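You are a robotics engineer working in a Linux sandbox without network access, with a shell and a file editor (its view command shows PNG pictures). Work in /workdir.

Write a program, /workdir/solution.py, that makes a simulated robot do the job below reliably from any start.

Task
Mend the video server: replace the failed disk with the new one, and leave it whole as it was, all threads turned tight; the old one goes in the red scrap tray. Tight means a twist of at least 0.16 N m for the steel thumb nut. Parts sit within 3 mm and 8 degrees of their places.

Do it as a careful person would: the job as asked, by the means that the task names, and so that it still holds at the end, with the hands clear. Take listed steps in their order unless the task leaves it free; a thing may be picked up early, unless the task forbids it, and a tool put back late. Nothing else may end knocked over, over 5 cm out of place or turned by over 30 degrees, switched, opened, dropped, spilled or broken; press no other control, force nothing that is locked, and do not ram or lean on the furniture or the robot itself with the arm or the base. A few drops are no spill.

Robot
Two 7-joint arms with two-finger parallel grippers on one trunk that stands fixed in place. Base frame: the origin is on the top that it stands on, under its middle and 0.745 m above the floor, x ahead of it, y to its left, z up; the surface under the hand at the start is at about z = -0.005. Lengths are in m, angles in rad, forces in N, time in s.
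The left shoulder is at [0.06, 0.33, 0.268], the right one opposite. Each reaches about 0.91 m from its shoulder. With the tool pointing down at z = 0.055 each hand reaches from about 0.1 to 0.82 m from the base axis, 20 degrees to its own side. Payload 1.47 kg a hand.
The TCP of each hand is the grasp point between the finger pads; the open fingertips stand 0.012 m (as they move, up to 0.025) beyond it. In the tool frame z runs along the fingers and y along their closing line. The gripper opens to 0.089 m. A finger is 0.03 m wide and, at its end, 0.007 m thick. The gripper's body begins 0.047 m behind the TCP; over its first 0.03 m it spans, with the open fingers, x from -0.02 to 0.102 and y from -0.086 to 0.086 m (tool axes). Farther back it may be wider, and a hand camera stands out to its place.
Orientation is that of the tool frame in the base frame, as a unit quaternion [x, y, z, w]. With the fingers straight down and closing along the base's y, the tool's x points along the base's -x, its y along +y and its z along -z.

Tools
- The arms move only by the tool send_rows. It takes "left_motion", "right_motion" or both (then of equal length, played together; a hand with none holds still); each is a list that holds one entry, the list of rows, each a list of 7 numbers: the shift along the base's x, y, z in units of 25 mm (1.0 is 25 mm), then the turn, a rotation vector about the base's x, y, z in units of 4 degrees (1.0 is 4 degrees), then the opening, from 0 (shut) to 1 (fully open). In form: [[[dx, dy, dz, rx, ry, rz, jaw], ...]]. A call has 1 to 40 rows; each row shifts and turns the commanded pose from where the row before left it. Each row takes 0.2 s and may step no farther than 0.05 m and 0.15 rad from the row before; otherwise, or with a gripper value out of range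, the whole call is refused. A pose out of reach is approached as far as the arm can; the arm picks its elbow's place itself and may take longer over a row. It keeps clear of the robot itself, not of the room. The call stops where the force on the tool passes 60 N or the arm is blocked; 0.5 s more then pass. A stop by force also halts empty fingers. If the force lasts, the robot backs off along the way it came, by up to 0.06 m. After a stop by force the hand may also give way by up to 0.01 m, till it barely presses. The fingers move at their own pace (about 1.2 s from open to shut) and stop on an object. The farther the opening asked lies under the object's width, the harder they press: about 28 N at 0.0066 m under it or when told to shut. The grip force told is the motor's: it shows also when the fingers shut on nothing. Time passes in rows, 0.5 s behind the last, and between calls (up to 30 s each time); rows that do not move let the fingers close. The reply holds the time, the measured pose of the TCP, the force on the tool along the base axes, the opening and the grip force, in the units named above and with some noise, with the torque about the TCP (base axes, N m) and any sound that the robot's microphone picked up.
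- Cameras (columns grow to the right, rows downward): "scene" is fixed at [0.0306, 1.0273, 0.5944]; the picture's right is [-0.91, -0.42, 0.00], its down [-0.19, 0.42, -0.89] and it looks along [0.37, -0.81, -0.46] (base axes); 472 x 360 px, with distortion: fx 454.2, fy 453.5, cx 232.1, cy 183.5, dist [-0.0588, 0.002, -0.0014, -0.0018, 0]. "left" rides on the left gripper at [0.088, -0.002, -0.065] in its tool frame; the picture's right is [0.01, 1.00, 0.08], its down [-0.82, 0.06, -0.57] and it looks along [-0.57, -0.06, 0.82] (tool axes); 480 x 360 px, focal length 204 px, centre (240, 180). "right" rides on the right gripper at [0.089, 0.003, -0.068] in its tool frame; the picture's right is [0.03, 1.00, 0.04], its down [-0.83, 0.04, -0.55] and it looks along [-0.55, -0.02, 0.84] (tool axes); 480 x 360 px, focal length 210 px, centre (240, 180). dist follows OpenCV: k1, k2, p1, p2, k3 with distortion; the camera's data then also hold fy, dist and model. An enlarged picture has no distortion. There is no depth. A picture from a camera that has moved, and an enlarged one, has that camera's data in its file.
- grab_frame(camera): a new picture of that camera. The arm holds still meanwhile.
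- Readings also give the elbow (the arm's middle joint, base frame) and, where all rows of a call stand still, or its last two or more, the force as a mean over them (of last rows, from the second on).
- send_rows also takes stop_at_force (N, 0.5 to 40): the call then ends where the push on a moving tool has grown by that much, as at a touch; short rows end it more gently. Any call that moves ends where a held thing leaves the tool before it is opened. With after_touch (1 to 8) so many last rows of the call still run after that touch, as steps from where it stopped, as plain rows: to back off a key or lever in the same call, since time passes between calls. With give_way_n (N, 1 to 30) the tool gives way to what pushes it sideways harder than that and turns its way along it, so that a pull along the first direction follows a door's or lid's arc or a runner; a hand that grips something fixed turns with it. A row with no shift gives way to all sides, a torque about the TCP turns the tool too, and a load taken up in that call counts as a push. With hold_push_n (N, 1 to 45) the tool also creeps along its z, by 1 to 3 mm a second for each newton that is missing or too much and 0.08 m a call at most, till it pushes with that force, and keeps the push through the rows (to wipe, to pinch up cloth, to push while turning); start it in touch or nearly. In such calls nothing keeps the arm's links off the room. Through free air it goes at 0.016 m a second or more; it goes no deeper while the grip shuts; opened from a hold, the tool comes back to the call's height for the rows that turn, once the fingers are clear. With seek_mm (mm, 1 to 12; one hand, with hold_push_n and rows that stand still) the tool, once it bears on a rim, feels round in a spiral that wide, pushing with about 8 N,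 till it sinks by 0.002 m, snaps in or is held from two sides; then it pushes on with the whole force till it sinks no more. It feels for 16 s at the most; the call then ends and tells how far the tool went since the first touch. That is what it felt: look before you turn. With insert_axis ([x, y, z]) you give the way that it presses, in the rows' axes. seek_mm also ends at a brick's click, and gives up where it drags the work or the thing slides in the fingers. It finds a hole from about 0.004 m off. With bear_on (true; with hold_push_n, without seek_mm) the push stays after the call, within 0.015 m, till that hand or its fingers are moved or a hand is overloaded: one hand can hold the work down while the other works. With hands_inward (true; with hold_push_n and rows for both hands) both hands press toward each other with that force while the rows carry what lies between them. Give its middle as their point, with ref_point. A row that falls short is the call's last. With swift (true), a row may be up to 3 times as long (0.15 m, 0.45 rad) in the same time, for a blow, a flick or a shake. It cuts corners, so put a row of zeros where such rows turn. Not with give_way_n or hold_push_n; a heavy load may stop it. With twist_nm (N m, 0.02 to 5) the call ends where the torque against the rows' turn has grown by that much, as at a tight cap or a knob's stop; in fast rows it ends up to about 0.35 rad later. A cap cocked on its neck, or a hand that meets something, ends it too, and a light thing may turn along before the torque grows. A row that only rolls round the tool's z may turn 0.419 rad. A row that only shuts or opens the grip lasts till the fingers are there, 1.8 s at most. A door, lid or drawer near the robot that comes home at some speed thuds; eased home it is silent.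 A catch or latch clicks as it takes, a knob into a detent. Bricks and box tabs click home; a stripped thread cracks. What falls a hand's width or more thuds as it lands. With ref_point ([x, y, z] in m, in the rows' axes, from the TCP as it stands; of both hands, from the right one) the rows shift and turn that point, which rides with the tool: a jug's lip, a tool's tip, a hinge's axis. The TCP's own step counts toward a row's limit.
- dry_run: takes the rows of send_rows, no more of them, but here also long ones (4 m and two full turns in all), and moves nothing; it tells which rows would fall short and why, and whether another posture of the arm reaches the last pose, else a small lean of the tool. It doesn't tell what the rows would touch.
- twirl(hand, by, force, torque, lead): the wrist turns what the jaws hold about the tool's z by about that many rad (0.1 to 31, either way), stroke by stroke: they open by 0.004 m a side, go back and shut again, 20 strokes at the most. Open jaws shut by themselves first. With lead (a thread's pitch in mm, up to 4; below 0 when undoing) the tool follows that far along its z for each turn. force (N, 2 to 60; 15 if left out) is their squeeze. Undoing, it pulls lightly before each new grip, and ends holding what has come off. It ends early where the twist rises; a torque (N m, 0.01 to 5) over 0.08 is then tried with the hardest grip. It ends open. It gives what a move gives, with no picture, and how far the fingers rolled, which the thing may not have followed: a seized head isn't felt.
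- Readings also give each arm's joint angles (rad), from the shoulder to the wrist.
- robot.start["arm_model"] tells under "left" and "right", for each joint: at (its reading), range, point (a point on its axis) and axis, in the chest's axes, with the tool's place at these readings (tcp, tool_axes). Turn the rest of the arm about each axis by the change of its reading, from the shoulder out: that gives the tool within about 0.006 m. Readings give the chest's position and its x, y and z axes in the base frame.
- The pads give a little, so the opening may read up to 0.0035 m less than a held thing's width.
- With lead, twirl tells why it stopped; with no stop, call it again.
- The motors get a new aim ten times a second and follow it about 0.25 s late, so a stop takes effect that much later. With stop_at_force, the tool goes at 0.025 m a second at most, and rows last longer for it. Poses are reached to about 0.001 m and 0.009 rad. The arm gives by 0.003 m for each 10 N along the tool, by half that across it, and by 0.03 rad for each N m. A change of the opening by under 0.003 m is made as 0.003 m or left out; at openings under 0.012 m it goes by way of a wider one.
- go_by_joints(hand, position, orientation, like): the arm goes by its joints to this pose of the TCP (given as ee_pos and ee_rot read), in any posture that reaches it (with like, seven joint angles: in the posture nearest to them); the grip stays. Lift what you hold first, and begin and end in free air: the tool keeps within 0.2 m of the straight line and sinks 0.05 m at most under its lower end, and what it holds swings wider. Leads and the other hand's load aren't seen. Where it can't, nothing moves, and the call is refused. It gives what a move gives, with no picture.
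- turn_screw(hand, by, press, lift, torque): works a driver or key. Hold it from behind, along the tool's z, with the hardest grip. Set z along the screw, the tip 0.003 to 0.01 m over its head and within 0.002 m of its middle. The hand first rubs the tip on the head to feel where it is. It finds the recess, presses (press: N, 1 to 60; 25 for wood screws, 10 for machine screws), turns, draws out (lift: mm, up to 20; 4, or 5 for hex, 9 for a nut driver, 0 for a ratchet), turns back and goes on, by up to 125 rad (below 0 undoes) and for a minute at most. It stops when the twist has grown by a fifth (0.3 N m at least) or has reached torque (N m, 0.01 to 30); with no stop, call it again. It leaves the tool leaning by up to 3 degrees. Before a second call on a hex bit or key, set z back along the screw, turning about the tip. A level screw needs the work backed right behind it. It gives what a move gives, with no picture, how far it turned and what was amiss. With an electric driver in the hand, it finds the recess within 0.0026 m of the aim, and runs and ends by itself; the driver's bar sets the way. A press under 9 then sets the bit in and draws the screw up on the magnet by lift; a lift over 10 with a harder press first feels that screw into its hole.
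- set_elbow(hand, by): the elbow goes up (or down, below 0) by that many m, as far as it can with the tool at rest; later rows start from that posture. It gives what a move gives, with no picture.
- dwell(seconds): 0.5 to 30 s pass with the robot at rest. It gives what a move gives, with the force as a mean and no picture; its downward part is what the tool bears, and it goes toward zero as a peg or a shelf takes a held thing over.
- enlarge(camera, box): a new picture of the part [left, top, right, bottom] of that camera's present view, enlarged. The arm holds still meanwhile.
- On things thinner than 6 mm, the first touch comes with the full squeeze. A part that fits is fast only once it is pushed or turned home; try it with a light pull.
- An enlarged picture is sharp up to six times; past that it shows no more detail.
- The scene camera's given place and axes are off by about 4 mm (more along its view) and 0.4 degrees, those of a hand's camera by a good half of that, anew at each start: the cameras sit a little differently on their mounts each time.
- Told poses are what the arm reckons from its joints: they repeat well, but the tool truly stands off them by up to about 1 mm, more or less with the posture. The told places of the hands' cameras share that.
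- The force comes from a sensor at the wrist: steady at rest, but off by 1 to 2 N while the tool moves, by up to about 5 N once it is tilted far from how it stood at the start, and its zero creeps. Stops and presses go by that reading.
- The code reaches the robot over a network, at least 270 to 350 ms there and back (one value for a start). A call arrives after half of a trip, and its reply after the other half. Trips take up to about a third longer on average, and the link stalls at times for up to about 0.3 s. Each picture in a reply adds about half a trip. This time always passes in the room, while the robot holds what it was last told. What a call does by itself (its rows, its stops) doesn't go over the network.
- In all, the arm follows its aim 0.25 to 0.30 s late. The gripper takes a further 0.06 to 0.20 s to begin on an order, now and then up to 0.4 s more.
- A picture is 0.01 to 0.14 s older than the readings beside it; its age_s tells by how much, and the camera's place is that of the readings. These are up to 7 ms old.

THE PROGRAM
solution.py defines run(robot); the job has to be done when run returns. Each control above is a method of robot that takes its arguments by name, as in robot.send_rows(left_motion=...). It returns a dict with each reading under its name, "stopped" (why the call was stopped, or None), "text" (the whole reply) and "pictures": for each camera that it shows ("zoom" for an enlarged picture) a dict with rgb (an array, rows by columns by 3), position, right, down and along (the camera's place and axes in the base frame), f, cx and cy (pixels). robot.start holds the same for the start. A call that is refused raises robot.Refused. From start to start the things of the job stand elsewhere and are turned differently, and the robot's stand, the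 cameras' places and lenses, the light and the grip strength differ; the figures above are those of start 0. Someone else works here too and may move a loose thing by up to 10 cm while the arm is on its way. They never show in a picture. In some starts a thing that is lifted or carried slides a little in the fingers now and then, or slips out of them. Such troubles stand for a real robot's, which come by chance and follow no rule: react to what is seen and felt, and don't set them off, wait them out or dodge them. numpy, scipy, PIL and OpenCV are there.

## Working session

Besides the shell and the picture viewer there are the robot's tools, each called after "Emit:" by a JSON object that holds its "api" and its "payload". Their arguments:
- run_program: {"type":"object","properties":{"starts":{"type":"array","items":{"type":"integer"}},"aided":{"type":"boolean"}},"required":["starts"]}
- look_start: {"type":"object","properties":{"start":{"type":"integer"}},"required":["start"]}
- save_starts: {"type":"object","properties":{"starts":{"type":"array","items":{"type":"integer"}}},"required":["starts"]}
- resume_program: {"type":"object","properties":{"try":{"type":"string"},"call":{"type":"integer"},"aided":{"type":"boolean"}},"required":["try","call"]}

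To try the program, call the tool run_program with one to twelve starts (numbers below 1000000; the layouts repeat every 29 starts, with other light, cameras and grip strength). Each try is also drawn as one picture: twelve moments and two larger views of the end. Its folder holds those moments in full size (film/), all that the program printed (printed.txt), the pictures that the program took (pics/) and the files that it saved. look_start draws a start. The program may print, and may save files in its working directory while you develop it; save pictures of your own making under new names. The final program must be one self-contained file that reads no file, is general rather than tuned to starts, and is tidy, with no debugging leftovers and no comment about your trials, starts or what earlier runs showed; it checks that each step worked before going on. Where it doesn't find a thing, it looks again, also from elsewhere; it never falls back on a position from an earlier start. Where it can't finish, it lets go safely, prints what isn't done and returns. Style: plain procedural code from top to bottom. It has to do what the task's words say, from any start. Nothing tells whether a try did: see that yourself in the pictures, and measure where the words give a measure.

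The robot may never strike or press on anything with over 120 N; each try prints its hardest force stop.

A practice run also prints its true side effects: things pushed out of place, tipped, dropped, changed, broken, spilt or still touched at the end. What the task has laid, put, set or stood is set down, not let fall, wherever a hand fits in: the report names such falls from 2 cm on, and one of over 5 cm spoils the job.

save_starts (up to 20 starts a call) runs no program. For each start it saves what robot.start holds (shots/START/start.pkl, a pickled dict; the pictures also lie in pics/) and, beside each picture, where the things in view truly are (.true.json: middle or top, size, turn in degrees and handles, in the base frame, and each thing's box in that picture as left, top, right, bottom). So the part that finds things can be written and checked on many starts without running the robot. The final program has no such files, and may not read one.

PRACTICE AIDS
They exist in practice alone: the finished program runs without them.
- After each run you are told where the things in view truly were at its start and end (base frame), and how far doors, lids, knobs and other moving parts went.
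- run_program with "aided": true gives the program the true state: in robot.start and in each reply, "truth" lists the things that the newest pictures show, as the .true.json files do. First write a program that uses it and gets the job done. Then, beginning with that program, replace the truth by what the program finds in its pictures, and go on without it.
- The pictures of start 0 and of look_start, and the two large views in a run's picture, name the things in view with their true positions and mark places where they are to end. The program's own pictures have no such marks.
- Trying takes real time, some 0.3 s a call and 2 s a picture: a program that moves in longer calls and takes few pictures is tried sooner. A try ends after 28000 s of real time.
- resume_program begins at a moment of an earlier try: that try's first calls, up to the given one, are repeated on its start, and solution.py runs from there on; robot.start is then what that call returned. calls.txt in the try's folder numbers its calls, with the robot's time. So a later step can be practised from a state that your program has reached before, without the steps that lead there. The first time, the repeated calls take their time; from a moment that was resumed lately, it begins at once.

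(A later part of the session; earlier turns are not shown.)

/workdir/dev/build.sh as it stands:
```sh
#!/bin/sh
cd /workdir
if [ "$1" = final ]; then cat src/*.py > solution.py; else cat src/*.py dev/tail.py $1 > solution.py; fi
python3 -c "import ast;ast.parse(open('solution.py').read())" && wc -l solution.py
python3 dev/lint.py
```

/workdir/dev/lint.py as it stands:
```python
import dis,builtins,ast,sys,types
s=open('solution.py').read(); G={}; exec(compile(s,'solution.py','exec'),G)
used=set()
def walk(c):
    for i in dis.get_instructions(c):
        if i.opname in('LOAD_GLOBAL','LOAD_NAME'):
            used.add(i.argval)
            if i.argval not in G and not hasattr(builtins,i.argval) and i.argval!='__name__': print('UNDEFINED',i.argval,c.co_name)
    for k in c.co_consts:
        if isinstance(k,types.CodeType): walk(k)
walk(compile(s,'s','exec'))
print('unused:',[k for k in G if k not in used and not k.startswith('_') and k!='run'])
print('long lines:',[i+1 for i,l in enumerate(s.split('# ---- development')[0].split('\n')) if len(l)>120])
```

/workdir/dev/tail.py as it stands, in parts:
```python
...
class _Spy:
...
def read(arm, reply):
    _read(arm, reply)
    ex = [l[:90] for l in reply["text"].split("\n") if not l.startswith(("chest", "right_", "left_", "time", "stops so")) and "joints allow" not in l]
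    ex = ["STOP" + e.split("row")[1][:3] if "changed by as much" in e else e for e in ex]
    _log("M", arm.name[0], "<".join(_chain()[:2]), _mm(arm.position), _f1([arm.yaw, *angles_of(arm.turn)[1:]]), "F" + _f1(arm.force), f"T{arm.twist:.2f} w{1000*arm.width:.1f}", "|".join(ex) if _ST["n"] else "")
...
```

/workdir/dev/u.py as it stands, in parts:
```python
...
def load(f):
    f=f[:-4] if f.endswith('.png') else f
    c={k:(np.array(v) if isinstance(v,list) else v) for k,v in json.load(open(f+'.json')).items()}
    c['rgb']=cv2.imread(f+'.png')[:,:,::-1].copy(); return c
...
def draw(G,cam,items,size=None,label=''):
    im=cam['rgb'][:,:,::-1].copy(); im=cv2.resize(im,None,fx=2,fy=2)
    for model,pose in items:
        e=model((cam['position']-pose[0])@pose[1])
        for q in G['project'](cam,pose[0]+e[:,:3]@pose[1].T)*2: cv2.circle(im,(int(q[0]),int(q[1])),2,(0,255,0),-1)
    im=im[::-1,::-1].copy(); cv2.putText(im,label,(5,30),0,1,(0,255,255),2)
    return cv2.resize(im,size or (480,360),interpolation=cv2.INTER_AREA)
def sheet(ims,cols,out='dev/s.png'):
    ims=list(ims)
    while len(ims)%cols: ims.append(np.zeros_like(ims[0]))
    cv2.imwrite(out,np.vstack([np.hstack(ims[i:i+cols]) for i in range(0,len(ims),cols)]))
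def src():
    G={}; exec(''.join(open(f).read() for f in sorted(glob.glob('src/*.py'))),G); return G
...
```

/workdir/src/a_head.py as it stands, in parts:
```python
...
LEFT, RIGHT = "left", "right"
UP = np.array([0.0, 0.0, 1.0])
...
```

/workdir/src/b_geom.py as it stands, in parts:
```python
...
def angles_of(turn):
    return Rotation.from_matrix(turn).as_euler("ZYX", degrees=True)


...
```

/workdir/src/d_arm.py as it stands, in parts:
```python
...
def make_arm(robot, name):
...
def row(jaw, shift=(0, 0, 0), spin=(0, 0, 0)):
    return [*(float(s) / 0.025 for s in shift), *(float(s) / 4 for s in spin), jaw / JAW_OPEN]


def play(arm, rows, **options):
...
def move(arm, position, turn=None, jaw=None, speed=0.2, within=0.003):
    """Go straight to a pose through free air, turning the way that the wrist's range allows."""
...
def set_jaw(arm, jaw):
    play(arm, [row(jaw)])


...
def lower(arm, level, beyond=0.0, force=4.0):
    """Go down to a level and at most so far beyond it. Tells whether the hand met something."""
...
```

```bash
cd /workdir; ls runs/015_start6; grep -v TRUTH runs/015_start6/log.txt | grep -E ' (V|R|X) ' | cut -c1-140; tail -22 runs/015_start6/log.txt | cut -c1-150
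```

```text
calls.txt
film
film.png
log.txt
pics
printed.txt
solution.py
  5   10 V closed_server_edges (359.2,60.5,187.6) d(9.2,-19.5,-0.4) (-5.7,0.0,0.0) (0.63,0.40,0.40,0.38) 1.0s
  7   13 V nut_top_edges (349.0,-32.2,206.6) d(-0.8,0.8,2.6) (0.0,0.0,0.0) (0.69,0.34,0.25,0.16) 0.1s
  9   18 V nut_top_edges (353.7,-32.5,206.6) d(3.9,0.6,2.6) (0.0,0.0,0.0) (0.79,0.79,0.25,0.20) 0.1s
 11   22 V nut_top_edges (350.6,-34.0,202.6) d(0.8,-1.0,-1.4) (0.0,0.0,0.0) (0.72,0.22,0.21,0.13) 0.0s
 13   25 V nut_top_edges (350.7,-34.7,205.1) d(0.9,-1.7,1.1) (0.0,0.0,0.0) (0.87,0.87,0.17,0.12) 0.0s
 18   36 R feel_level 0.2036
 22   45 R feel_level 0.1876
 22   45 R calibrate right (0.5,-1.0,0.1) board 4.6
 26   56 V closed_server_edges (363.1,58.8,182.3) d(3.9,-1.7,-5.7) (-5.6,0.0,0.0) (0.61,0.37,0.34,0.29) 0.9s
 28   60 V nut_top_edges (371.8,152.8,200.7) d(-0.4,0.5,-3.3) (0.0,0.0,0.0) (0.77,0.77,0.77,0.22) 0.1s
 30   64 V nut_top_edges (369.6,154.3,200.2) d(-2.6,1.9,-3.8) (0.0,0.0,0.0) (0.80,0.23,0.21,0.15) 0.0s
 32   69 V nut_top_edges (370.1,151.4,200.9) d(-2.1,-0.9,-3.1) (0.0,0.0,0.0) (0.75,0.24,0.20,0.17) 0.0s
 34   70 V nut_top_edges (370.3,150.9,200.6) d(-1.9,-1.4,-3.4) (0.0,0.0,0.0) (0.84,0.45,0.20,0.18) 0.0s
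 39   80 R feel_level 0.2038
 43   89 R feel_level 0.1877
 43   89 R calibrate left (-2.1,0.6,4.2) board 4.7
 45   95 V lid_edges (361.0,59.3,188.0) d(-2.1,0.5,0.0) (-5.8,0.0,0.0) (0.61,0.42,0.37,0.30) 0.1s
 47   99 V nut_top_edges (369.4,152.4,205.5) d(-1.0,-0.4,-1.5) (0.0,0.0,0.0) (0.71,0.71,0.71,0.71) 0.0s
 72  186 V lid_edges (361.0,59.2,188.0) d(0.1,-0.1,0.0) (-5.8,0.0,0.0) (0.68,0.36,0.35,0.32) 0.1s
 74  190 V nut_top_edges (350.3,-34.0,206.0) d(-1.3,0.3,-1.0) (0.0,0.0,0.0) (0.66,0.66,0.66,0.25) 0.0s
102  280 V lid_edges (360.8,59.4,188.0) d(-0.2,0.2,0.0) (-5.9,0.0,0.0) (0.65,0.64,0.36,0.31) 0.1s
120  321 R tray_in (345.2,-245.8,4.0) (2.0,0.0,0.0)
122  325 V open_server_edges (362.3,59.3,188.0) d(1.4,-0.1,0.0) (-5.9,0.0,0.0) (0.67,0.44,0.31,0.30) 0.2s
123  325 R tab_warmth -0.3385
123  325 R tab_warmth -0.3538
123  325 R tab_warmth 0.4077
123  325 R tab_warmth -0.4358
128  341 R feel_level 0.1813
147  383 V disk_top_edges (352.0,-102.3,136.3) d(10.1,37.4,-10.7) (177.3,0.0,0.0) (0.55,0.55,0.44,0.36) 0.2s
147  383 R tab_warmth -0.5083
149  387 V disk_top_edges (346.3,-101.9,147.0) d(-5.7,0.4,0.0) (177.0,0.0,0.0) (0.77,0.77,0.56,0.56) 0.2s
163  412 V partial (362.8,59.7,188.0) d(0.6,0.4,0.0) (-5.7,0.0,0.0) (0.64,0.51,0.42,0.38) 0.1s
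164  412 V held_disk_edges (359.8,40.3,362.4) d(-0.7,-0.4,0.5) (-6.1,-0.7,-0.7) (0.80,0.80,0.40,0.27) 0.1s
179  445 R feel_level 0.1813
183  454 V stud_edges (352.0,-33.4,199.0) d(-1.5,0.4,0.0) (0.0,0.0,0.0) (0.77,0.77,0.39,0.33) 0.0s
185  457 V stud_edges (370.8,153.6,199.0) d(-1.3,0.3,0.0) (0.0,0.0,0.0) (0.66,0.31,0.31,0.31) 0.0s
188  461 V lid_edges (359.9,338.5,3.0) d(-0.9,-0.8,0.0) (-6.1,0.0,0.0) (0.59,0.59,0.37,0.22) 0.1s
201  483 V lid_edges (361.4,61.1,225.8) d(0.1,1.0,-1.2) (-5.3,-0.2,-0.1) (0.57,0.57,0.36,0.33) 0.1s
209  494 V lid_edges (362.0,57.9,188.0) d(0.6,-2.2,0.0) (-6.0,0.0,0.0) (0.66,0.42,0.36,0.30) 0.1s
211  496 V nut_top_edges (331.1,1.2,204.0) d(0.3,0.3,0.0) (0.0,0.0,0.0) (0.79,0.79,0.79,0.20) 0.0s
220  507 V stud_edges (352.1,-33.7,199.0) d(-0.0,1.9,0.0) (0.0,0.0,0.0) (0.77,0.77,0.32,0.24) 0.0s
221  507 V nut_top_edges (352.3,-32.6,238.3) d(0.3,3.5,-2.6) (0.0,0.0,0.0) (0.62,0.61,0.52,0.29) 0.0s
230  522 V nut_top_edges (358.9,-13.5,221.0) d(6.8,22.1,14.0) (0.0,0.0,0.0) (0.25,0.15,0.12,0.11) 0.0s
230  522 X TROUBLE the nut is not to be seen where it should be
221  507   TRUTH new disk [0.36, 0.042, 0.102] -96.0 0
221  507   TRUTH steel thumb nut [0.393, 0.116, 0.201] 166.0 0
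221  507   TRUTH steel thumb nut [0.352, -0.036, 0.238] -174.0 0
221  507   TRUTH failed disk [0.346, -0.246, 0.093] -88.0 0
221  507   TRUTH video server [0.361, 0.06, 0.105] -96.0 0
221  507 V nut_top_edges (352.3,-32.6,238.3) d(0.3,3.5,-2.6) (0.0,0.0,0.0) (0.62,0.61,0.52,0.29) 0.0s
222  509 M l move<bring (351.5,-37.4,234.3) (84.0,-0.2,0.0) F(-0.1,0.2,-0.4) T0.01 w23.2 
223  510 M l move<bring (351.4,-37.2,233.1) (84.0,-0.2,0.0) F(0.6,0.3,-0.2) T0.01 w23.2 
224  512 M l move<bring (352.6,-36.8,234.0) (84.0,0.2,0.5) F(0.3,0.4,0.0) T0.01 w23.2 
225  513 M l move<bring (351.3,-37.4,233.9) (84.0,-0.1,-0.1) F(0.3,0.3,-0.1) T0.01 w23.2 
226  514 M l lower<set_nut_on (351.4,-37.4,227.8) (84.0,-0.1,-0.1) F(0.3,0.4,0.6) T0.01 w23.2 STOP 5 
227  516 M l set_jaw<let_go (351.4,-37.4,227.8) (84.0,-0.1,0.1) F(0.4,0.4,0.3) T0.01 w39.6 heard: thud
228  517 M l move<rise (351.6,-37.8,250.3) (84.0,-0.1,-0.1) F(0.5,0.1,0.3) T0.01 w39.6 
229  522 M l move<travel (350.9,-35.2,254.7) (253.3,-0.3,-0.0) F(0.4,-0.2,0.1) T-0.01 w44.4 
230  522   TRUTH server lid [0.362, 0.059, 0.202] -96.0 0
230  522   TRUTH new disk [0.36, 0.042, 0.102] -96.0 0
230  522   TRUTH steel thumb nut [0.393, 0.116, 0.201] 166.0 0
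230  522   TRUTH steel thumb nut [0.363, -0.099, 0.017] -39.0 90
230  522   TRUTH failed disk [0.346, -0.246, 0.093] -88.0 0
230  522   TRUTH video server [0.361, 0.06, 0.105] -96.0 0
230  522 V nut_top_edges (358.9,-13.5,221.0) d(6.8,22.1,14.0) (0.0,0.0,0.0) (0.25,0.15,0.12,0.11) 0.0s
230  522 X TROUBLE the nut is not to be seen where it should be
```

```bash
cd /workdir && cat > dev/v.py <<'E'
# v.py run n1 n2 ... : draw logged fits on pictures
import sys; sys.path.insert(0,'dev')
from u import *
G=src()
def state(run):
    """per call number: camera fix, board, arm turn"""
    fix={'l':np.zeros(3),'r':np.zeros(3)}; board={'l':0.005,'r':0.005}; last=None; out={}
    for l in open(run+'/log.txt'):
        w=l.split()
        if len(w)<4 or not w[0].isdigit(): continue
        n=int(w[0]); v=[np.array(eval(x)) for x in re.findall(r'\([-0-9.,]+\)',l)]
        if w[2]=='M': last=(w[3],v[0]/1000,G['turned'](*v[1]))
        if w[2]=='R' and w[3]=='calibrate': fix[w[4][0]]=v[0]/1000; board[w[4][0]]=float(w[-1])/1000
        if last:
            o=out.setdefault(n,dict(arm=last,fix=fix[last[0]].copy(),board=board[last[0]],fits=[],truth=[]))
            if w[2]=='V': o['fits'].append((w[3],(v[0]/1000,G['turned'](*v[2])),v[3],v[1]/1000))
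            if w[2]=='TRUTH': o['truth'].append(l.split('TRUTH ')[1].strip())
    return out
def cam_of(run,n,st=None):
    o=(st or state(run))[n]; c=load(glob.glob(f'{run}/pics/{n:03d}_*.png')[0])
    c['position']=c['position']+o['arm'][2]@o['fix']-np.array([0,0,o['board']]); return c,o
def rundir(s): return s if s.startswith('runs') else sorted(glob.glob(f'runs/*_start{s}'))[-1]
if __name__=='__main__':
    ims=[]
    for a in sys.argv[1:]:
        s,ns=a.split(':'); run=rundir(s); st=state(run)
        for n in map(int,ns.split(',')):
            c,o=cam_of(run,n,st)
            ims.append(draw(G,c,[(G.get(m,G['open_server_edges']),p) for m,p,_,_ in o['fits'][-1:]],label=f'{s}:{n}',size=(480,360)))
    sheet(ims,min(3,len(ims)))
E
python3 dev/v.py 6:221,211,201,163,164,147; grep ' M ' runs/015_start6/log.txt | awk '$1>=46 && $1<=71 || $1>=124 && $1<=145 || $1>=160 && $1<=180 || $1>=198 && $1<=207' | cut -c1-125 | sed 's/ M / /'
```

```text
 46   99 l move<travel (371.3,152.3,255.9) (25.7,0.1,0.0) F(-0.4,0.2,-0.2) T0.00 w45.2 
 48  101 l move<grasp (369.4,152.2,244.5) (25.3,-0.2,0.1) F(-0.1,-0.1,0.0) T0.01 w40.0 
 49  103 l lower<grasp (369.6,152.8,218.1) (25.3,-0.2,0.1) F(0.0,0.2,0.0) T0.00 w40.0 
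 50  104 l move<grasp (368.8,151.9,218.3) (25.3,0.2,0.1) F(-0.2,0.1,0.2) T0.01 w40.0 
 51  105 l move<grasp (369.7,152.5,219.3) (25.2,-0.3,0.2) F(0.0,0.1,-0.1) T0.00 w40.0 
 52  106 l move<grasp (369.6,152.4,217.9) (25.3,0.2,0.1) F(0.1,-0.1,0.1) T0.00 w40.0 
 53  107 l move<grasp (369.6,152.4,218.0) (25.3,0.2,0.1) F(-0.2,0.1,0.0) T0.00 w40.0 
 54  109 l set_jaw<grasp (369.3,152.5,218.1) (25.3,0.0,-0.1) F(0.2,-0.4,-0.2) T0.00 w23.9 
 55  112 l stroke<take_nut_off (370.6,154.1,219.5) (275.7,0.1,-0.2) F(3.3,3.1,0.0) T-0.01 w23.9 
 56  119 l stroke<take_nut_off (370.5,153.7,220.3) (275.4,-0.2,-0.3) F(3.8,1.1,-0.1) T0.00 w23.7 
 57  126 l stroke<take_nut_off (370.7,152.9,221.8) (275.3,-0.1,-0.4) F(-0.8,0.1,0.5) T-0.01 w23.7 
 58  133 l stroke<take_nut_off (370.9,152.6,223.0) (275.5,-0.4,-0.4) F(0.7,-2.2,0.1) T-0.01 w23.9 
 59  140 l stroke<take_nut_off (370.8,152.9,224.2) (274.9,-0.2,-0.4) F(-0.2,0.7,2.1) T-0.01 w23.7 
 60  147 l stroke<take_nut_off (370.7,152.9,225.0) (275.6,-0.1,-0.4) F(0.2,0.3,0.4) T0.01 w23.7 
 61  154 l stroke<take_nut_off (370.9,152.4,226.9) (275.4,-0.2,-0.4) F(0.8,-0.4,-0.1) T-0.01 w23.9 
 62  162 l stroke<take_nut_off (370.8,152.8,227.2) (275.2,-0.2,-0.4) F(-1.4,0.3,1.3) T-0.01 w23.7 
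 63  169 l stroke<take_nut_off (371.1,152.6,228.4) (275.6,-0.2,-0.2) F(0.0,-0.2,-0.3) T0.00 w23.7 
 64  171 l lifts_free<take_nut_off (370.7,152.5,240.7) (275.3,-0.2,-0.2) F(0.1,-0.2,-0.7) T-0.01 w23.7 
 65  177 l move<take_nut_off (371.2,152.9,240.2) (84.4,0.1,-0.1) F(0.2,0.0,-0.5) T0.00 w23.7 
 66  178 l move<take_nut_off (391.1,116.4,240.2) (84.1,0.0,0.0) F(0.0,-0.2,-0.6) T-0.01 w23.7 
 67  181 l lower<set_down (391.8,116.0,221.4) (84.1,0.0,0.0) F(-0.5,0.1,0.7) T0.01 w23.7 STOP 7 
 68  182 l set_down<take_nut_off (391.8,116.0,221.4) (84.1,-0.0,-0.2) F(-0.4,0.1,2.4) T0.01 w23.7 
 69  183 l set_jaw<let_go (391.5,116.4,220.0) (84.1,0.0,0.0) F(0.2,0.0,0.0) T0.00 w39.6 
 70  184 l move<rise (392.0,116.4,250.2) (84.1,0.1,-0.1) F(0.2,-0.3,-0.1) T0.00 w39.6 
 71  186 l move<travel (360.6,59.6,288.0) (84.3,0.1,-0.2) F(0.2,-0.2,0.2) T0.00 w88.8 
124  333 r move<travel (360.7,43.5,235.1) (174.2,0.0,0.0) F(-0.3,0.6,0.2) T0.03 w88.8 
125  335 r set_jaw<feel_tab (360.8,43.5,235.0) (174.2,0.0,0.0) F(-0.3,0.4,0.2) T0.02 w0.0 
126  338 r lower<feel_level (361.3,43.1,205.8) (174.2,0.0,0.0) F(-0.2,0.3,0.6) T0.02 w0.0 STOP 14
127  340 r feel_level<feel_tab (361.4,43.1,205.8) (174.2,-0.0,-0.1) F(-1.4,-0.7,3.7) T0.01 w0.0 
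128  341 r move<rise (361.1,42.7,233.4) (174.2,-0.0,-0.1) F(0.2,0.7,-0.1) T0.01 w0.0 
129  343 r move<grasp (360.4,41.6,212.2) (174.2,-0.0,-0.1) F(-0.1,0.3,-0.3) T0.01 w20.9 
130  344 r move<grasp (360.4,41.8,213.4) (174.2,0.3,0.4) F(0.0,0.6,0.0) T0.01 w20.9 
131  345 r move<grasp (360.5,41.5,213.1) (174.0,-0.0,-0.1) F(-0.2,0.6,0.1) T0.02 w20.9 
132  347 r lower<grasp (360.0,41.6,187.2) (174.0,0.0,0.0) F(0.0,0.4,-0.1) T0.02 w20.9 
133  348 r move<grasp (360.0,41.4,187.4) (174.0,-0.0,-0.1) F(-0.1,0.5,-0.1) T0.02 w20.9 
134  349 r move<grasp (361.7,40.7,186.4) (174.0,-0.0,-0.1) F(-0.3,0.5,0.3) T0.02 w20.9 
135  350 r move<grasp (360.3,41.1,187.4) (174.0,-0.0,-0.1) F(0.1,0.6,0.1) T0.03 w20.9 
136  351 r move<grasp (359.5,42.6,186.2) (174.6,-0.0,-0.1) F(-0.2,0.5,0.3) T0.02 w20.9 
137  353 r set_jaw<grasp (359.6,42.1,187.2) (174.4,-0.1,0.0) F(-0.7,-1.0,0.3) T-0.04 w12.0 
138  358 r lifts_free<scrap_failed_disk (359.9,42.1,217.2) (174.4,-0.1,0.0) F(-0.3,0.6,-6.0) T0.01 w12.0 heard: pop
139  360 r move<rise (359.6,41.7,389.1) (174.4,-0.2,0.2) F(0.1,1.0,-6.4) T0.02 w12.0 
140  363 r move<scrap_failed_disk (345.4,-246.8,390.2) (181.8,0.3,0.0) F(0.2,0.9,-5.7) T0.03 w12.0 
141  372 r lower<set_down (345.4,-246.0,194.0) (181.9,0.1,0.0) F(-0.3,0.7,-6.2) T0.02 w12.0 
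142  375 r lower<set_down (346.1,-245.9,179.2) (181.9,-0.1,0.1) F(-0.1,0.8,-5.7) T0.02 w12.0 STOP 9 
143  376 r set_down<scrap_failed_disk (346.0,-246.0,179.2) (181.9,0.0,0.0) F(0.3,0.8,-4.0) T0.01 w12.0 
144  377 r set_jaw<let_go (345.7,-245.8,177.9) (181.9,0.0,0.0) F(-0.2,0.7,-0.1) T0.02 w39.6 
145  378 r move<rise (345.6,-246.2,250.5) (181.9,0.1,0.0) F(0.3,0.7,0.2) T0.01 w39.6 
160  404 r set_jaw<grasp (346.2,-102.0,174.8) (177.1,0.3,-0.2) F(-0.2,0.2,0.4) T0.03 w12.0 
161  407 r move<rise (346.1,-101.6,389.2) (177.1,0.3,-0.1) F(0.0,0.8,-10.0) T0.02 w12.0 
162  412 r move<fit_new_disk (360.5,40.7,389.9) (353.9,-0.4,-0.3) F(-0.2,0.7,-10.0) T0.02 w12.0 
165  415 r move<bring (361.5,42.7,364.2) (354.6,0.4,0.6) F(0.1,0.7,-9.8) T0.01 w12.0 
166  416 r move<bring (362.5,41.1,363.9) (354.5,0.4,0.6) F(-0.3,0.7,-9.9) T0.01 w12.0 
167  417 r move<bring (361.9,42.5,362.4) (354.3,0.3,-0.0) F(-0.5,0.6,-10.2) T0.03 w12.0 
168  418 r move<bring (362.2,41.1,363.9) (354.3,0.7,0.4) F(-0.2,0.5,-10.1) T0.02 w12.0 
169  427 r lower<fit_new_disk (361.1,41.6,187.7) (354.3,0.7,0.3) F(-4.4,-0.7,-2.9) T0.02 w12.0 
170  429 r lower<fit_new_disk (361.2,41.7,187.7) (354.3,0.7,0.3) F(-3.2,0.9,-7.1) T0.03 w12.0 STOP 6 
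171  432 r fit_new_disk (359.9,42.3,186.7) (354.3,0.5,0.3) F(-20.9,-16.8,35.8) T0.00 w12.0 heard: snap
172  434 r set_jaw<let_go (359.9,42.3,187.0) (354.3,0.4,0.4) F(-0.3,0.7,-0.3) T0.02 w20.9 
173  436 r move<rise (361.6,41.3,216.2) (354.3,0.4,0.4) F(-0.2,0.7,-0.3) T0.02 w20.9 
174  436 r move<rise (359.4,42.2,234.9) (354.3,0.4,0.3) F(-0.6,0.8,-0.3) T0.01 w20.9 
175  438 r move<travel (361.7,41.9,234.8) (354.3,0.4,0.3) F(-0.4,0.6,-0.3) T0.02 w20.9 
176  439 r set_jaw<feel_tab (361.7,42.1,234.7) (354.3,0.4,0.3) F(-0.3,0.6,-0.4) T0.01 w0.0 
177  443 r lower<feel_level (361.3,42.0,205.9) (354.3,0.4,0.3) F(-0.6,0.8,0.5) T0.02 w0.0 STOP 14
178  444 r feel_level<feel_tab (361.4,42.1,205.8) (354.2,0.4,0.3) F(-1.9,-1.1,4.4) T-0.01 w0.0 
179  445 r move<rise (361.2,41.9,233.4) (354.3,0.4,0.4) F(-0.4,0.7,-0.2) T0.01 w0.0 
180  447 r move<rise (361.6,41.7,254.1) (354.3,0.4,0.3) F(-0.4,0.9,-0.2) T0.03 w0.0 
198  477 l lifts_free<grasp_lid (358.7,328.6,45.9) (83.5,0.5,-0.2) F(0.4,-0.2,-3.8) T0.01 w14.0 
199  479 l move<rise (358.5,328.4,255.4) (83.5,0.1,-0.1) F(0.2,0.1,-3.5) T0.01 w14.0 
200  483 l move<put_lid_on (360.7,49.7,254.9) (84.6,0.0,0.0) F(0.5,0.0,-3.4) T0.00 w14.0 
202  484 l move<bring (360.8,48.5,236.8) (84.1,0.1,-0.1) F(0.3,0.2,-3.3) T0.01 w14.0 
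203  486 l move<bring (361.0,48.4,237.2) (84.2,-0.2,0.2) F(0.5,0.2,-3.5) T0.01 w14.0 
204  487 l move<bring (360.5,49.3,237.8) (84.2,-0.2,0.2) F(0.4,0.2,-3.5) T0.01 w14.0 
205  488 l move<bring (361.0,48.4,236.3) (84.1,-0.2,0.3) F(0.3,0.1,-3.2) T0.00 w14.0 
206  490 l lower<put_lid_on (360.8,48.2,216.3) (84.1,0.4,0.1) F(0.5,0.1,-2.7) T0.02 w14.0 STOP 10
207  492 l set_jaw<let_go (360.9,48.0,216.3) (84.0,0.0,0.3) F(0.5,0.2,0.3) T0.00 w39.6 Traceback (most recent call last):
  File "/workdir/dev/v.py", line 28, in <module>
    c,o=cam_of(run,n,st)
        ~~~~~~^^^^^^^^^^
  File "/workdir/dev/v.py", line 20, in cam_of
    o=(st or state(run))[n]; c=load(glob.glob(f'{run}/pics/{n:03d}_*.png')[0])
                                    ~~~~~~~~~~~~~~~~~~~~~~~~~~~~~~~~~~~~~~^^^
IndexError: list index out of range
```

View /workdir/dev/s.png

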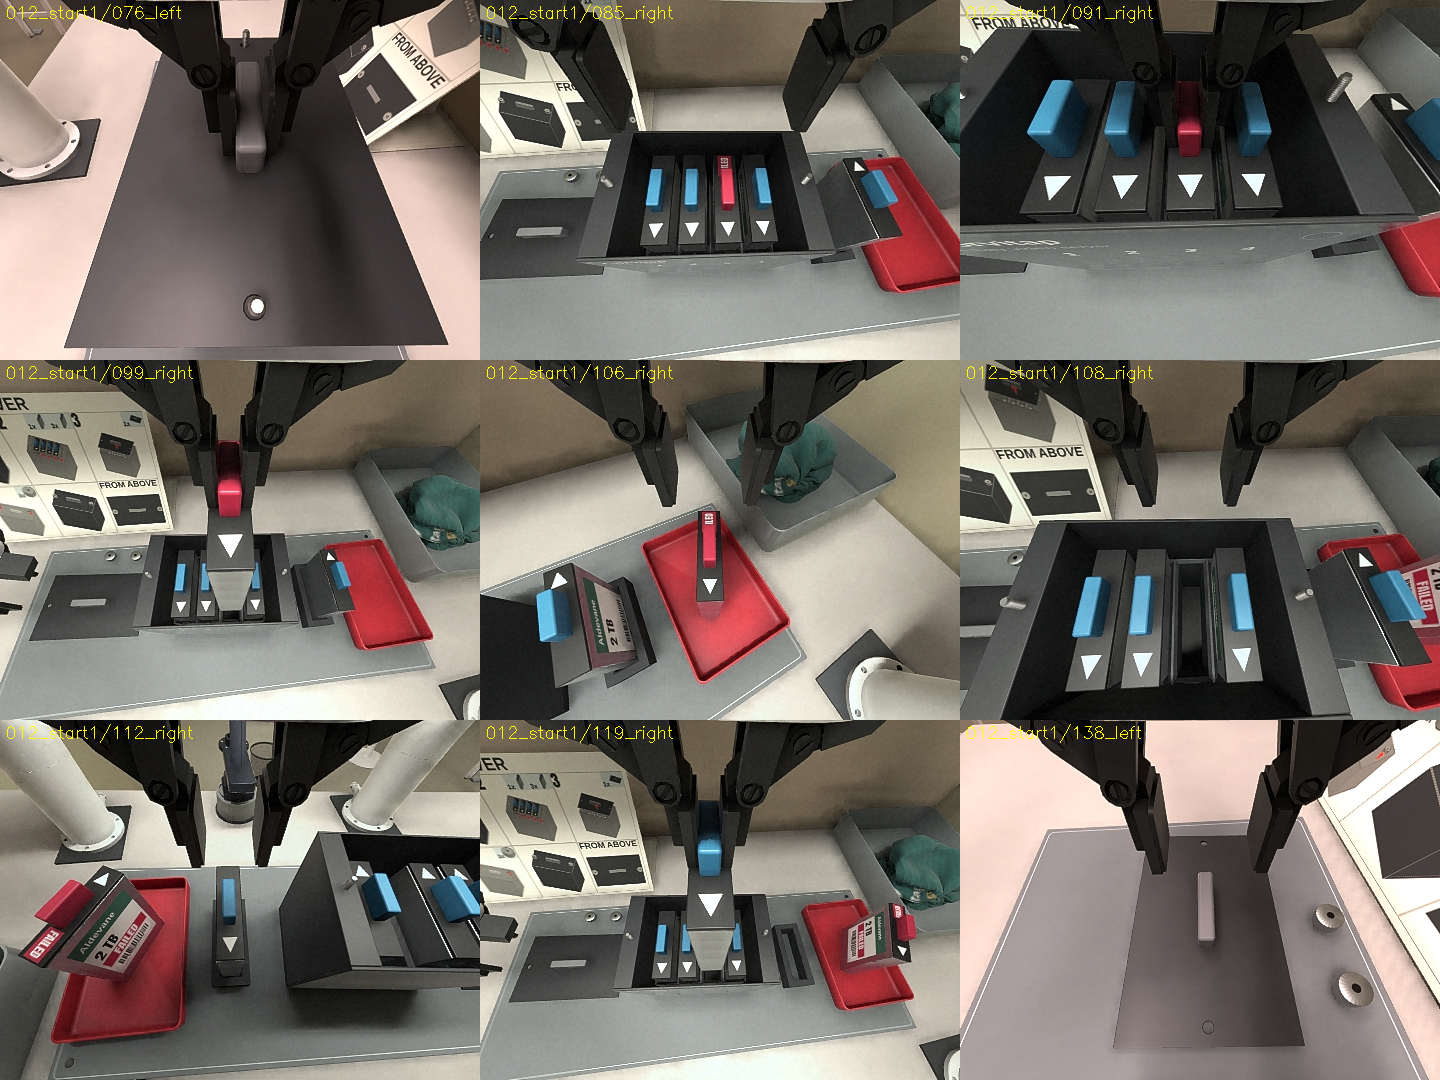

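```bash
cd /workdir && ls runs/015_start6/pics/*.png | xargs -n1 basename | tr '\n' ' '; head -8 runs/015_start6/calls.txt | cut -c1-200; tail -3 runs/015_start6/calls.txt | cut -c1-200
```

```text
000_left.png 000_right.png 000_scene.png 006_right.png 009_zoom.png 011_zoom.png 014_zoom.png 016_zoom.png 033_left.png 036_zoom.png 038_zoom.png 041_zoom.png 043_zoom.png 058_left.png 060_zoom.png 094_left.png 096_zoom.png 131_left.png 151_right.png 154_right.png 155_zoom.png 182_right.png 184_zoom.png 199_zoom.png 200_right.png 221_zoom.png 223_zoom.png 226_left.png 240_left.png 248_left.png 250_zoom.png 260_zoom.png 261_zoom.png 270_zoom.png 1 1.3 s send_rows
2 2.9 s send_rows
3 6.7 s send_rows
4 9.5 s send_rows
5 9.9 s grab_frame
6 13.2 s send_rows
7 13.6 s enlarge
8 17.8 s send_rows
228 516.9 s send_rows
229 522.2 s send_rows
230 522.5 s enlarge
```

```bash
cd /workdir && python3 - <<'E'
s=open('dev/v.py').read()
s=s.replace("c=load(glob.glob(f'{run}/pics/{n:03d}_*.png')[0])","c=load(pic_of(run)[n])")
s=s.replace("def cam_of(","""def pic_of(run):
    ns=[int(l.split()[0]) for l in open(run+'/calls.txt') if l.split()[3:4] in (['grab_frame'],['enlarge'])]
    fs=sorted((f for f in glob.glob(run+'/pics/*.png') if '/000_' not in f),key=lambda f:int(f.split('/')[-1].split('_')[0]))
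    return dict(zip(ns,fs))
def cam_of(""")
open('dev/v.py','w').write(s)
E
python3 dev/v.py 6:221,211,201,163,164,147
```

```text
Traceback (most recent call last):
  File "/workdir/dev/v.py", line 33, in <module>
    ims.append(draw(G,c,[(G.get(m,G['open_server_edges']),p) for m,p,_,_ in o['fits'][-1:]],label=f'{s}:{n}',size=(480,360)))
               ~~~~^^^^^^^^^^^^^^^^^^^^^^^^^^^^^^^^^^^^^^^^^^^^^^^^^^^^^^^^^^^^^^^^^^^^^^^^^^^^^^^^^^^^^^^^^^^^^^^^^^^^^^^^^
  File "/workdir/dev/u.py", line 19, in draw
    e=model((cam['position']-pose[0])@pose[1])
TypeError: the first argument must be callable
```

View /workdir/dev/s.png

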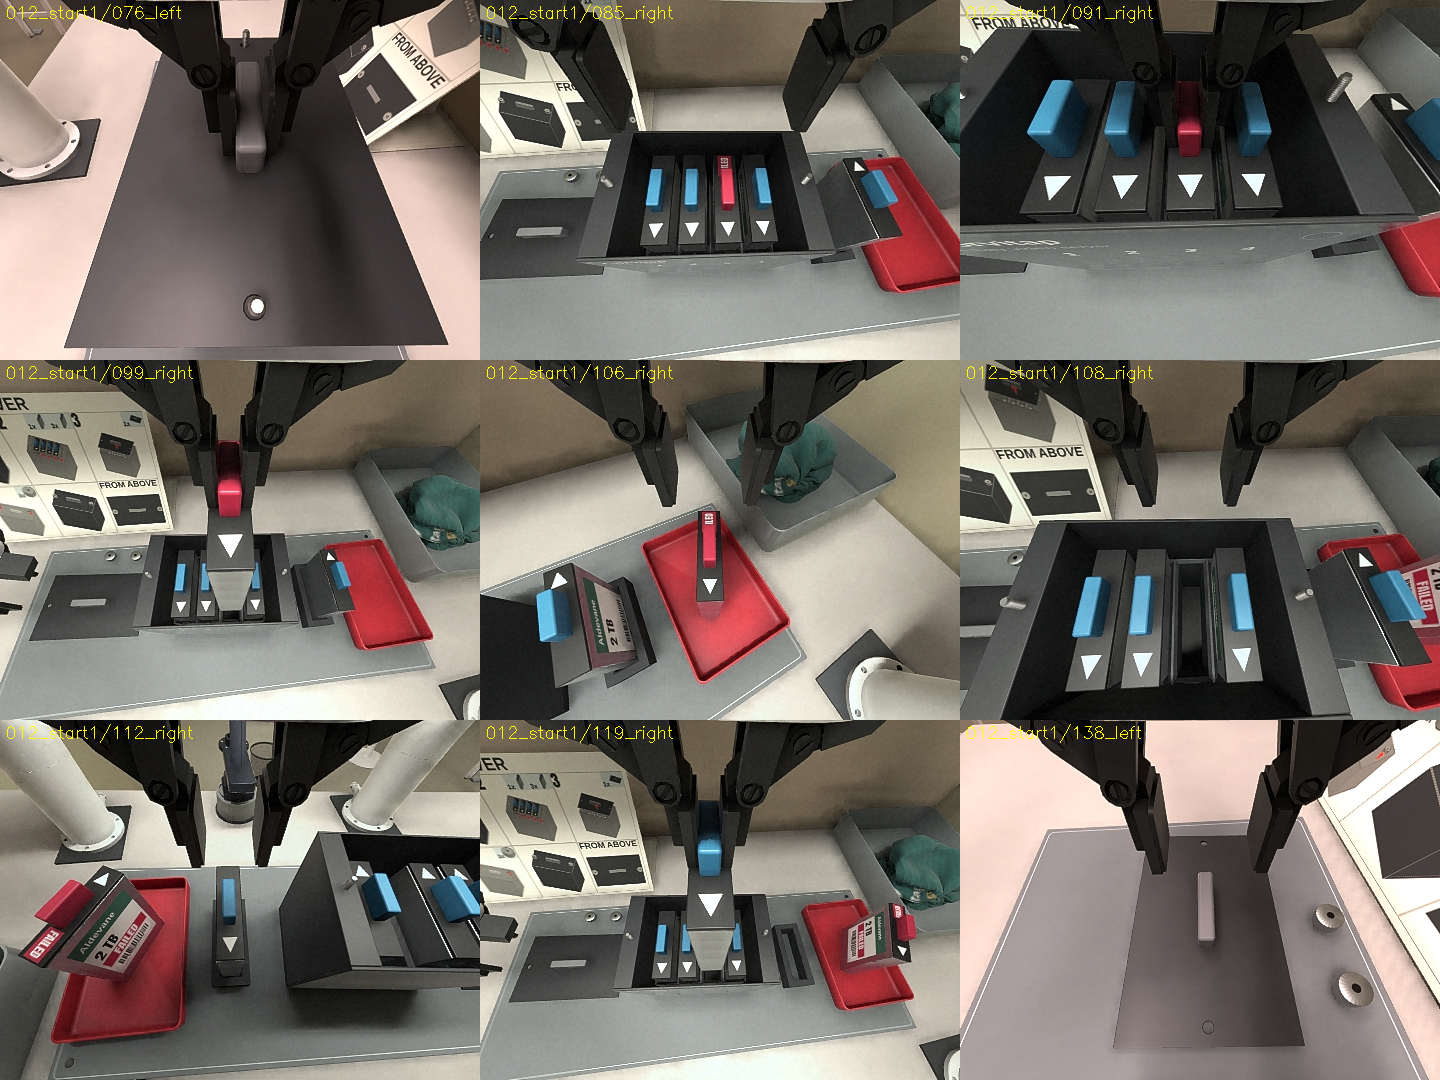

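```bash
cd /workdir && sed -i "s/G.get(m,G\['open_server_edges'\])/G[m if m.endswith('edges') else 'open_server_edges']/" dev/v.py && python3 dev/v.py 6:221,211,201,163,164,147 && echo ok
```

```text
ok
```

View /workdir/dev/s.png

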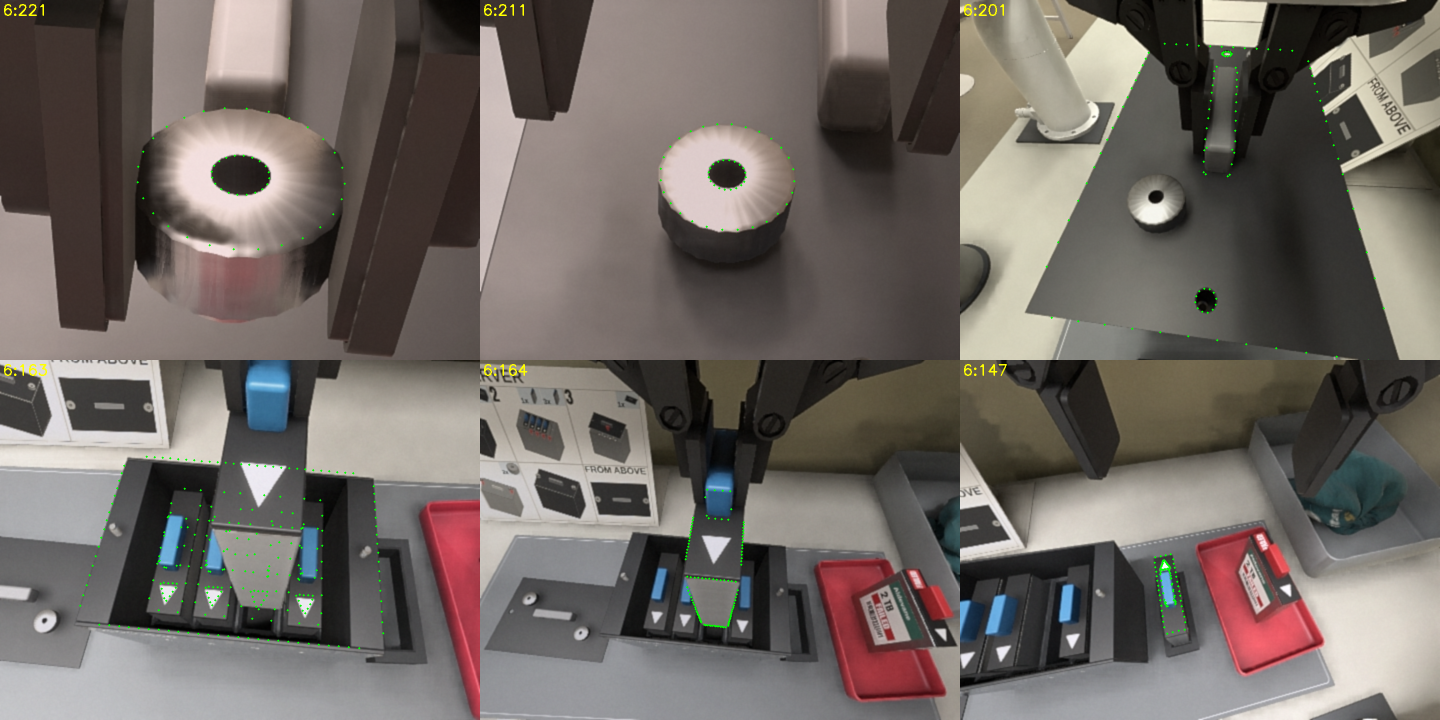

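```bash
cd /workdir && cat > dev/x1.py <<'E'

def run(robot):
    robot=_Spy(robot); out=open('x.txt','w')
    left, right = make_arm(robot, LEFT), make_arm(robot, RIGHT)
    a=left; C=[a.position.copy()]
    def step(tag,shifts,**k):
        play(a,[row(a.jaw,s) for s in shifts],**k); C[0]=C[0]+np.sum(shifts,0)
        print(tag,*np.round((a.position-C[0])*1000,1),*np.round(angles_of(a.turn),2),file=out,flush=True)
    Z=np.zeros(3)
    d=np.array([0.36,0.2,0.30])-a.position
    step('go',[d/8]*8); step('hold',[Z]*5)
    for i in range(12): step('x0.2',[np.array([0.0002,0,0])])
    for mm in (2,4,10):
        for i in range(5):
            step(f'up{mm}',[mm*0.001*UP]); step(f'down{mm}',[-mm*0.001*UP])
    for mm in (0.5,1,1.5,2.5,3,5):
        for i in range(4):
            step('up',[0.015*UP]); n=int(round(15/mm)); step(f'slow{mm}',[-0.015/n*UP]*n,stop_at_force=5)
    for i in range(6):
        step('updown',[0.004*UP,-0.004*UP])
    for i in range(6):
        step('updownhold',[0.004*UP,-0.004*UP,Z,Z,Z,Z])
    set_jaw(a,0)
    move(a,np.array([0.39,0.10,0.24]))
    for i in range(3):
        lower(a,0.21,0.01,3); C[0]=a.position.copy()
        if i==0: print([l for l in a.text.split('\n') if 'stopped' in l])
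        for k in range(3): step('afterstop',[0.005*UP])
    lower(a,0.21,0.01,3); play(a,[row(0)]*8,hold_push_n=15); C[0]=a.position.copy()
    print([l for l in a.text.split('\n') if not l.startswith(('left','right','chest'))],a.force)
    for k in range(4): step('afterpush',[0.005*UP])
E
sh dev/build.sh dev/x1.py
```

```text
930 solution.py
unused: ['WHEEL_HIGH', 'COLLAR_RADIUS', 'on_level']
long lines: []
```

Emit:
{"api": "run_program", "payload": {"starts": [6], "aided": true}}

```text
start 6: the program ran to its end; ended at 198 s after 124 calls; force stops 0; side effects: the hand isn't clear of nvr lid; picture: runs/016_start6/film.png
truly, at the start (base frame, m): server lid middle [0.361, 0.06, 0.202], turned -96.0 degrees; new disk middle [0.347, -0.102, 0.09], turned 87.0 degrees; steel thumb nut middle [0.37, 0.153, 0.201], turned -96.0 degrees; steel thumb nut middle [0.352, -0.034, 0.201], turned -96.0 degrees; red scrap tray top [0.346, -0.246, 0.009], turned 92.0 degrees; video server middle [0.361, 0.06, 0.105], turned -96.0 degrees
truly, at the end (base frame, m): server lid middle [0.361, 0.06, 0.202], turned -96.0 degrees; new disk middle [0.347, -0.102, 0.09], turned 87.0 degrees; steel thumb nut middle [0.371, 0.153, 0.201], turned -96.0 degrees; steel thumb nut middle [0.352, -0.034, 0.201], turned -96.0 degrees; red scrap tray top [0.346, -0.246, 0.009], turned 92.0 degrees; video server middle [0.361, 0.06, 0.105], turned -96.0 degrees; grey kitting board middle [0.356, 0.088, 0.02], turned -93.0 degrees; red scrap tray middle [0.346, -0.246, 0.022], turned 92.0 degrees; server leaflet middle [0.671, 0.384, 0.128], turned -92.0 degrees
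["stopped in row 10 (left hand): the force on the tool changed by as much as was asked; the commanded pose now lies on the row's line, as far along as the tool got"]
['time_s: 194.0'] [-6.7  5.  15.8]
```

```bash
cd /workdir && cat > dev/xs.py <<'E'
import sys,collections
D=collections.OrderedDict()
for l in open(sys.argv[1]):
    w=l.split(); D.setdefault(w[0],[]).append(','.join(w[1:4]))
for k,v in D.items(): print(k,' | '.join(v[:12]))
E
python3 dev/xs.py runs/016_start6/x.txt
```

```text
go 0.9,-0.3,-0.6
hold 0.8,-0.5,-0.2
x0.2 0.6,-0.5,-0.2 | 0.4,-0.5,-0.2 | 0.2,-0.5,-0.2 | 0.0,-0.5,-0.2 | 0.6,0.2,-0.2 | 0.3,0.2,-0.2 | 0.1,0.2,-0.2 | -0.1,0.2,-0.2 | -0.3,0.2,-0.2 | -0.5,0.2,-0.2 | 0.6,-0.5,-0.4 | 0.4,-0.5,-0.3
up2 0.6,-0.6,-0.2 | 0.4,-0.2,-0.3 | 0.4,-0.5,-0.3 | 0.3,-0.4,-0.1 | 0.3,-0.6,-0.4
down2 0.6,-0.5,-0.3 | 0.2,-0.7,-0.5 | 0.4,-0.4,-0.1 | 0.4,-0.6,-0.1 | 0.2,-0.6,-0.6
up4 0.1,-0.5,0.3 | 0.0,-0.4,0.1 | 0.0,-0.3,0.1 | 0.0,-0.3,0.1 | -0.1,-0.3,0.4
down4 0.1,-0.4,0.0 | 0.0,-0.2,-0.2 | 0.2,-0.4,0.0 | 0.0,-0.3,-0.1 | 0.0,-0.2,0.1
up10 -0.3,-0.4,0.0 | 0.2,0.4,-0.1 | 0.2,0.4,-0.2 | 0.4,0.0,-0.2 | -0.2,-0.1,-0.5
down10 0.1,-0.2,0.0 | 0.3,0.1,-0.4 | 0.8,0.2,-0.1 | 0.4,-0.1,0.4 | 0.2,0.0,-0.6
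up 0.0,0.0,0.2 | 0.0,0.0,-0.1 | 0.0,0.0,-0.4 | 0.0,0.1,-0.3 | 0.3,-0.3,-0.3 | 0.1,-0.1,-0.1 | 0.4,-0.2,-0.1 | 0.1,-0.3,0.0 | 0.2,-0.1,-0.3 | 0.5,-0.1,-0.1 | -0.3,-0.1,-0.3 | -0.3,-0.2,0.1
slow0.5 0.1,0.1,0.1 | 0.2,0.0,0.1 | 0.4,-0.1,0.2 | 0.1,0.4,-0.3
slow1 0.4,-0.3,-0.5 | 0.1,-0.4,-0.1 | 0.2,-0.3,-0.2 | 0.5,-0.2,-0.1
slow1.5 0.3,-0.3,0.1 | 0.1,-0.1,-0.3 | 0.1,-0.4,-0.4 | 0.4,-0.4,-0.4
slow2.5 0.0,-0.2,0.1 | 0.4,-0.7,0.4 | 0.0,-0.6,0.2 | 0.9,-0.1,-0.3
slow3 0.0,-0.1,-0.3 | 0.1,-0.4,-0.1 | 0.1,-0.4,0.2 | 0.2,-0.4,-0.5
slow5 0.3,-0.2,0.1 | 0.3,-0.7,-0.2 | 0.1,-0.2,0.0 | 0.3,-0.5,-0.1
updown 0.1,-0.4,0.2 | 0.2,-0.4,0.0 | 0.3,-0.4,0.0 | 0.1,-0.4,-0.2 | 0.2,-0.4,0.1 | 0.4,-0.4,0.0
updownhold 0.5,-0.4,0.0 | 0.6,-0.6,-0.3 | 0.3,0.2,-0.3 | 0.4,0.0,-0.5 | 0.3,0.1,-0.2 | 0.2,-0.3,-0.2
afterstop -0.5,0.1,0.1 | -0.4,0.2,-0.1 | -0.5,0.1,0.4 | -0.2,-0.1,0.0 | -0.7,0.2,-0.5 | 0.1,-0.6,0.4 | -0.1,-0.2,-0.2 | 0.0,-0.1,-0.3 | 0.1,0.0,-0.1
afterpush 0.0,0.0,-4.9 | -0.1,0.1,-7.9 | -0.2,0.2,-7.4 | -0.2,0.1,-7.1
```

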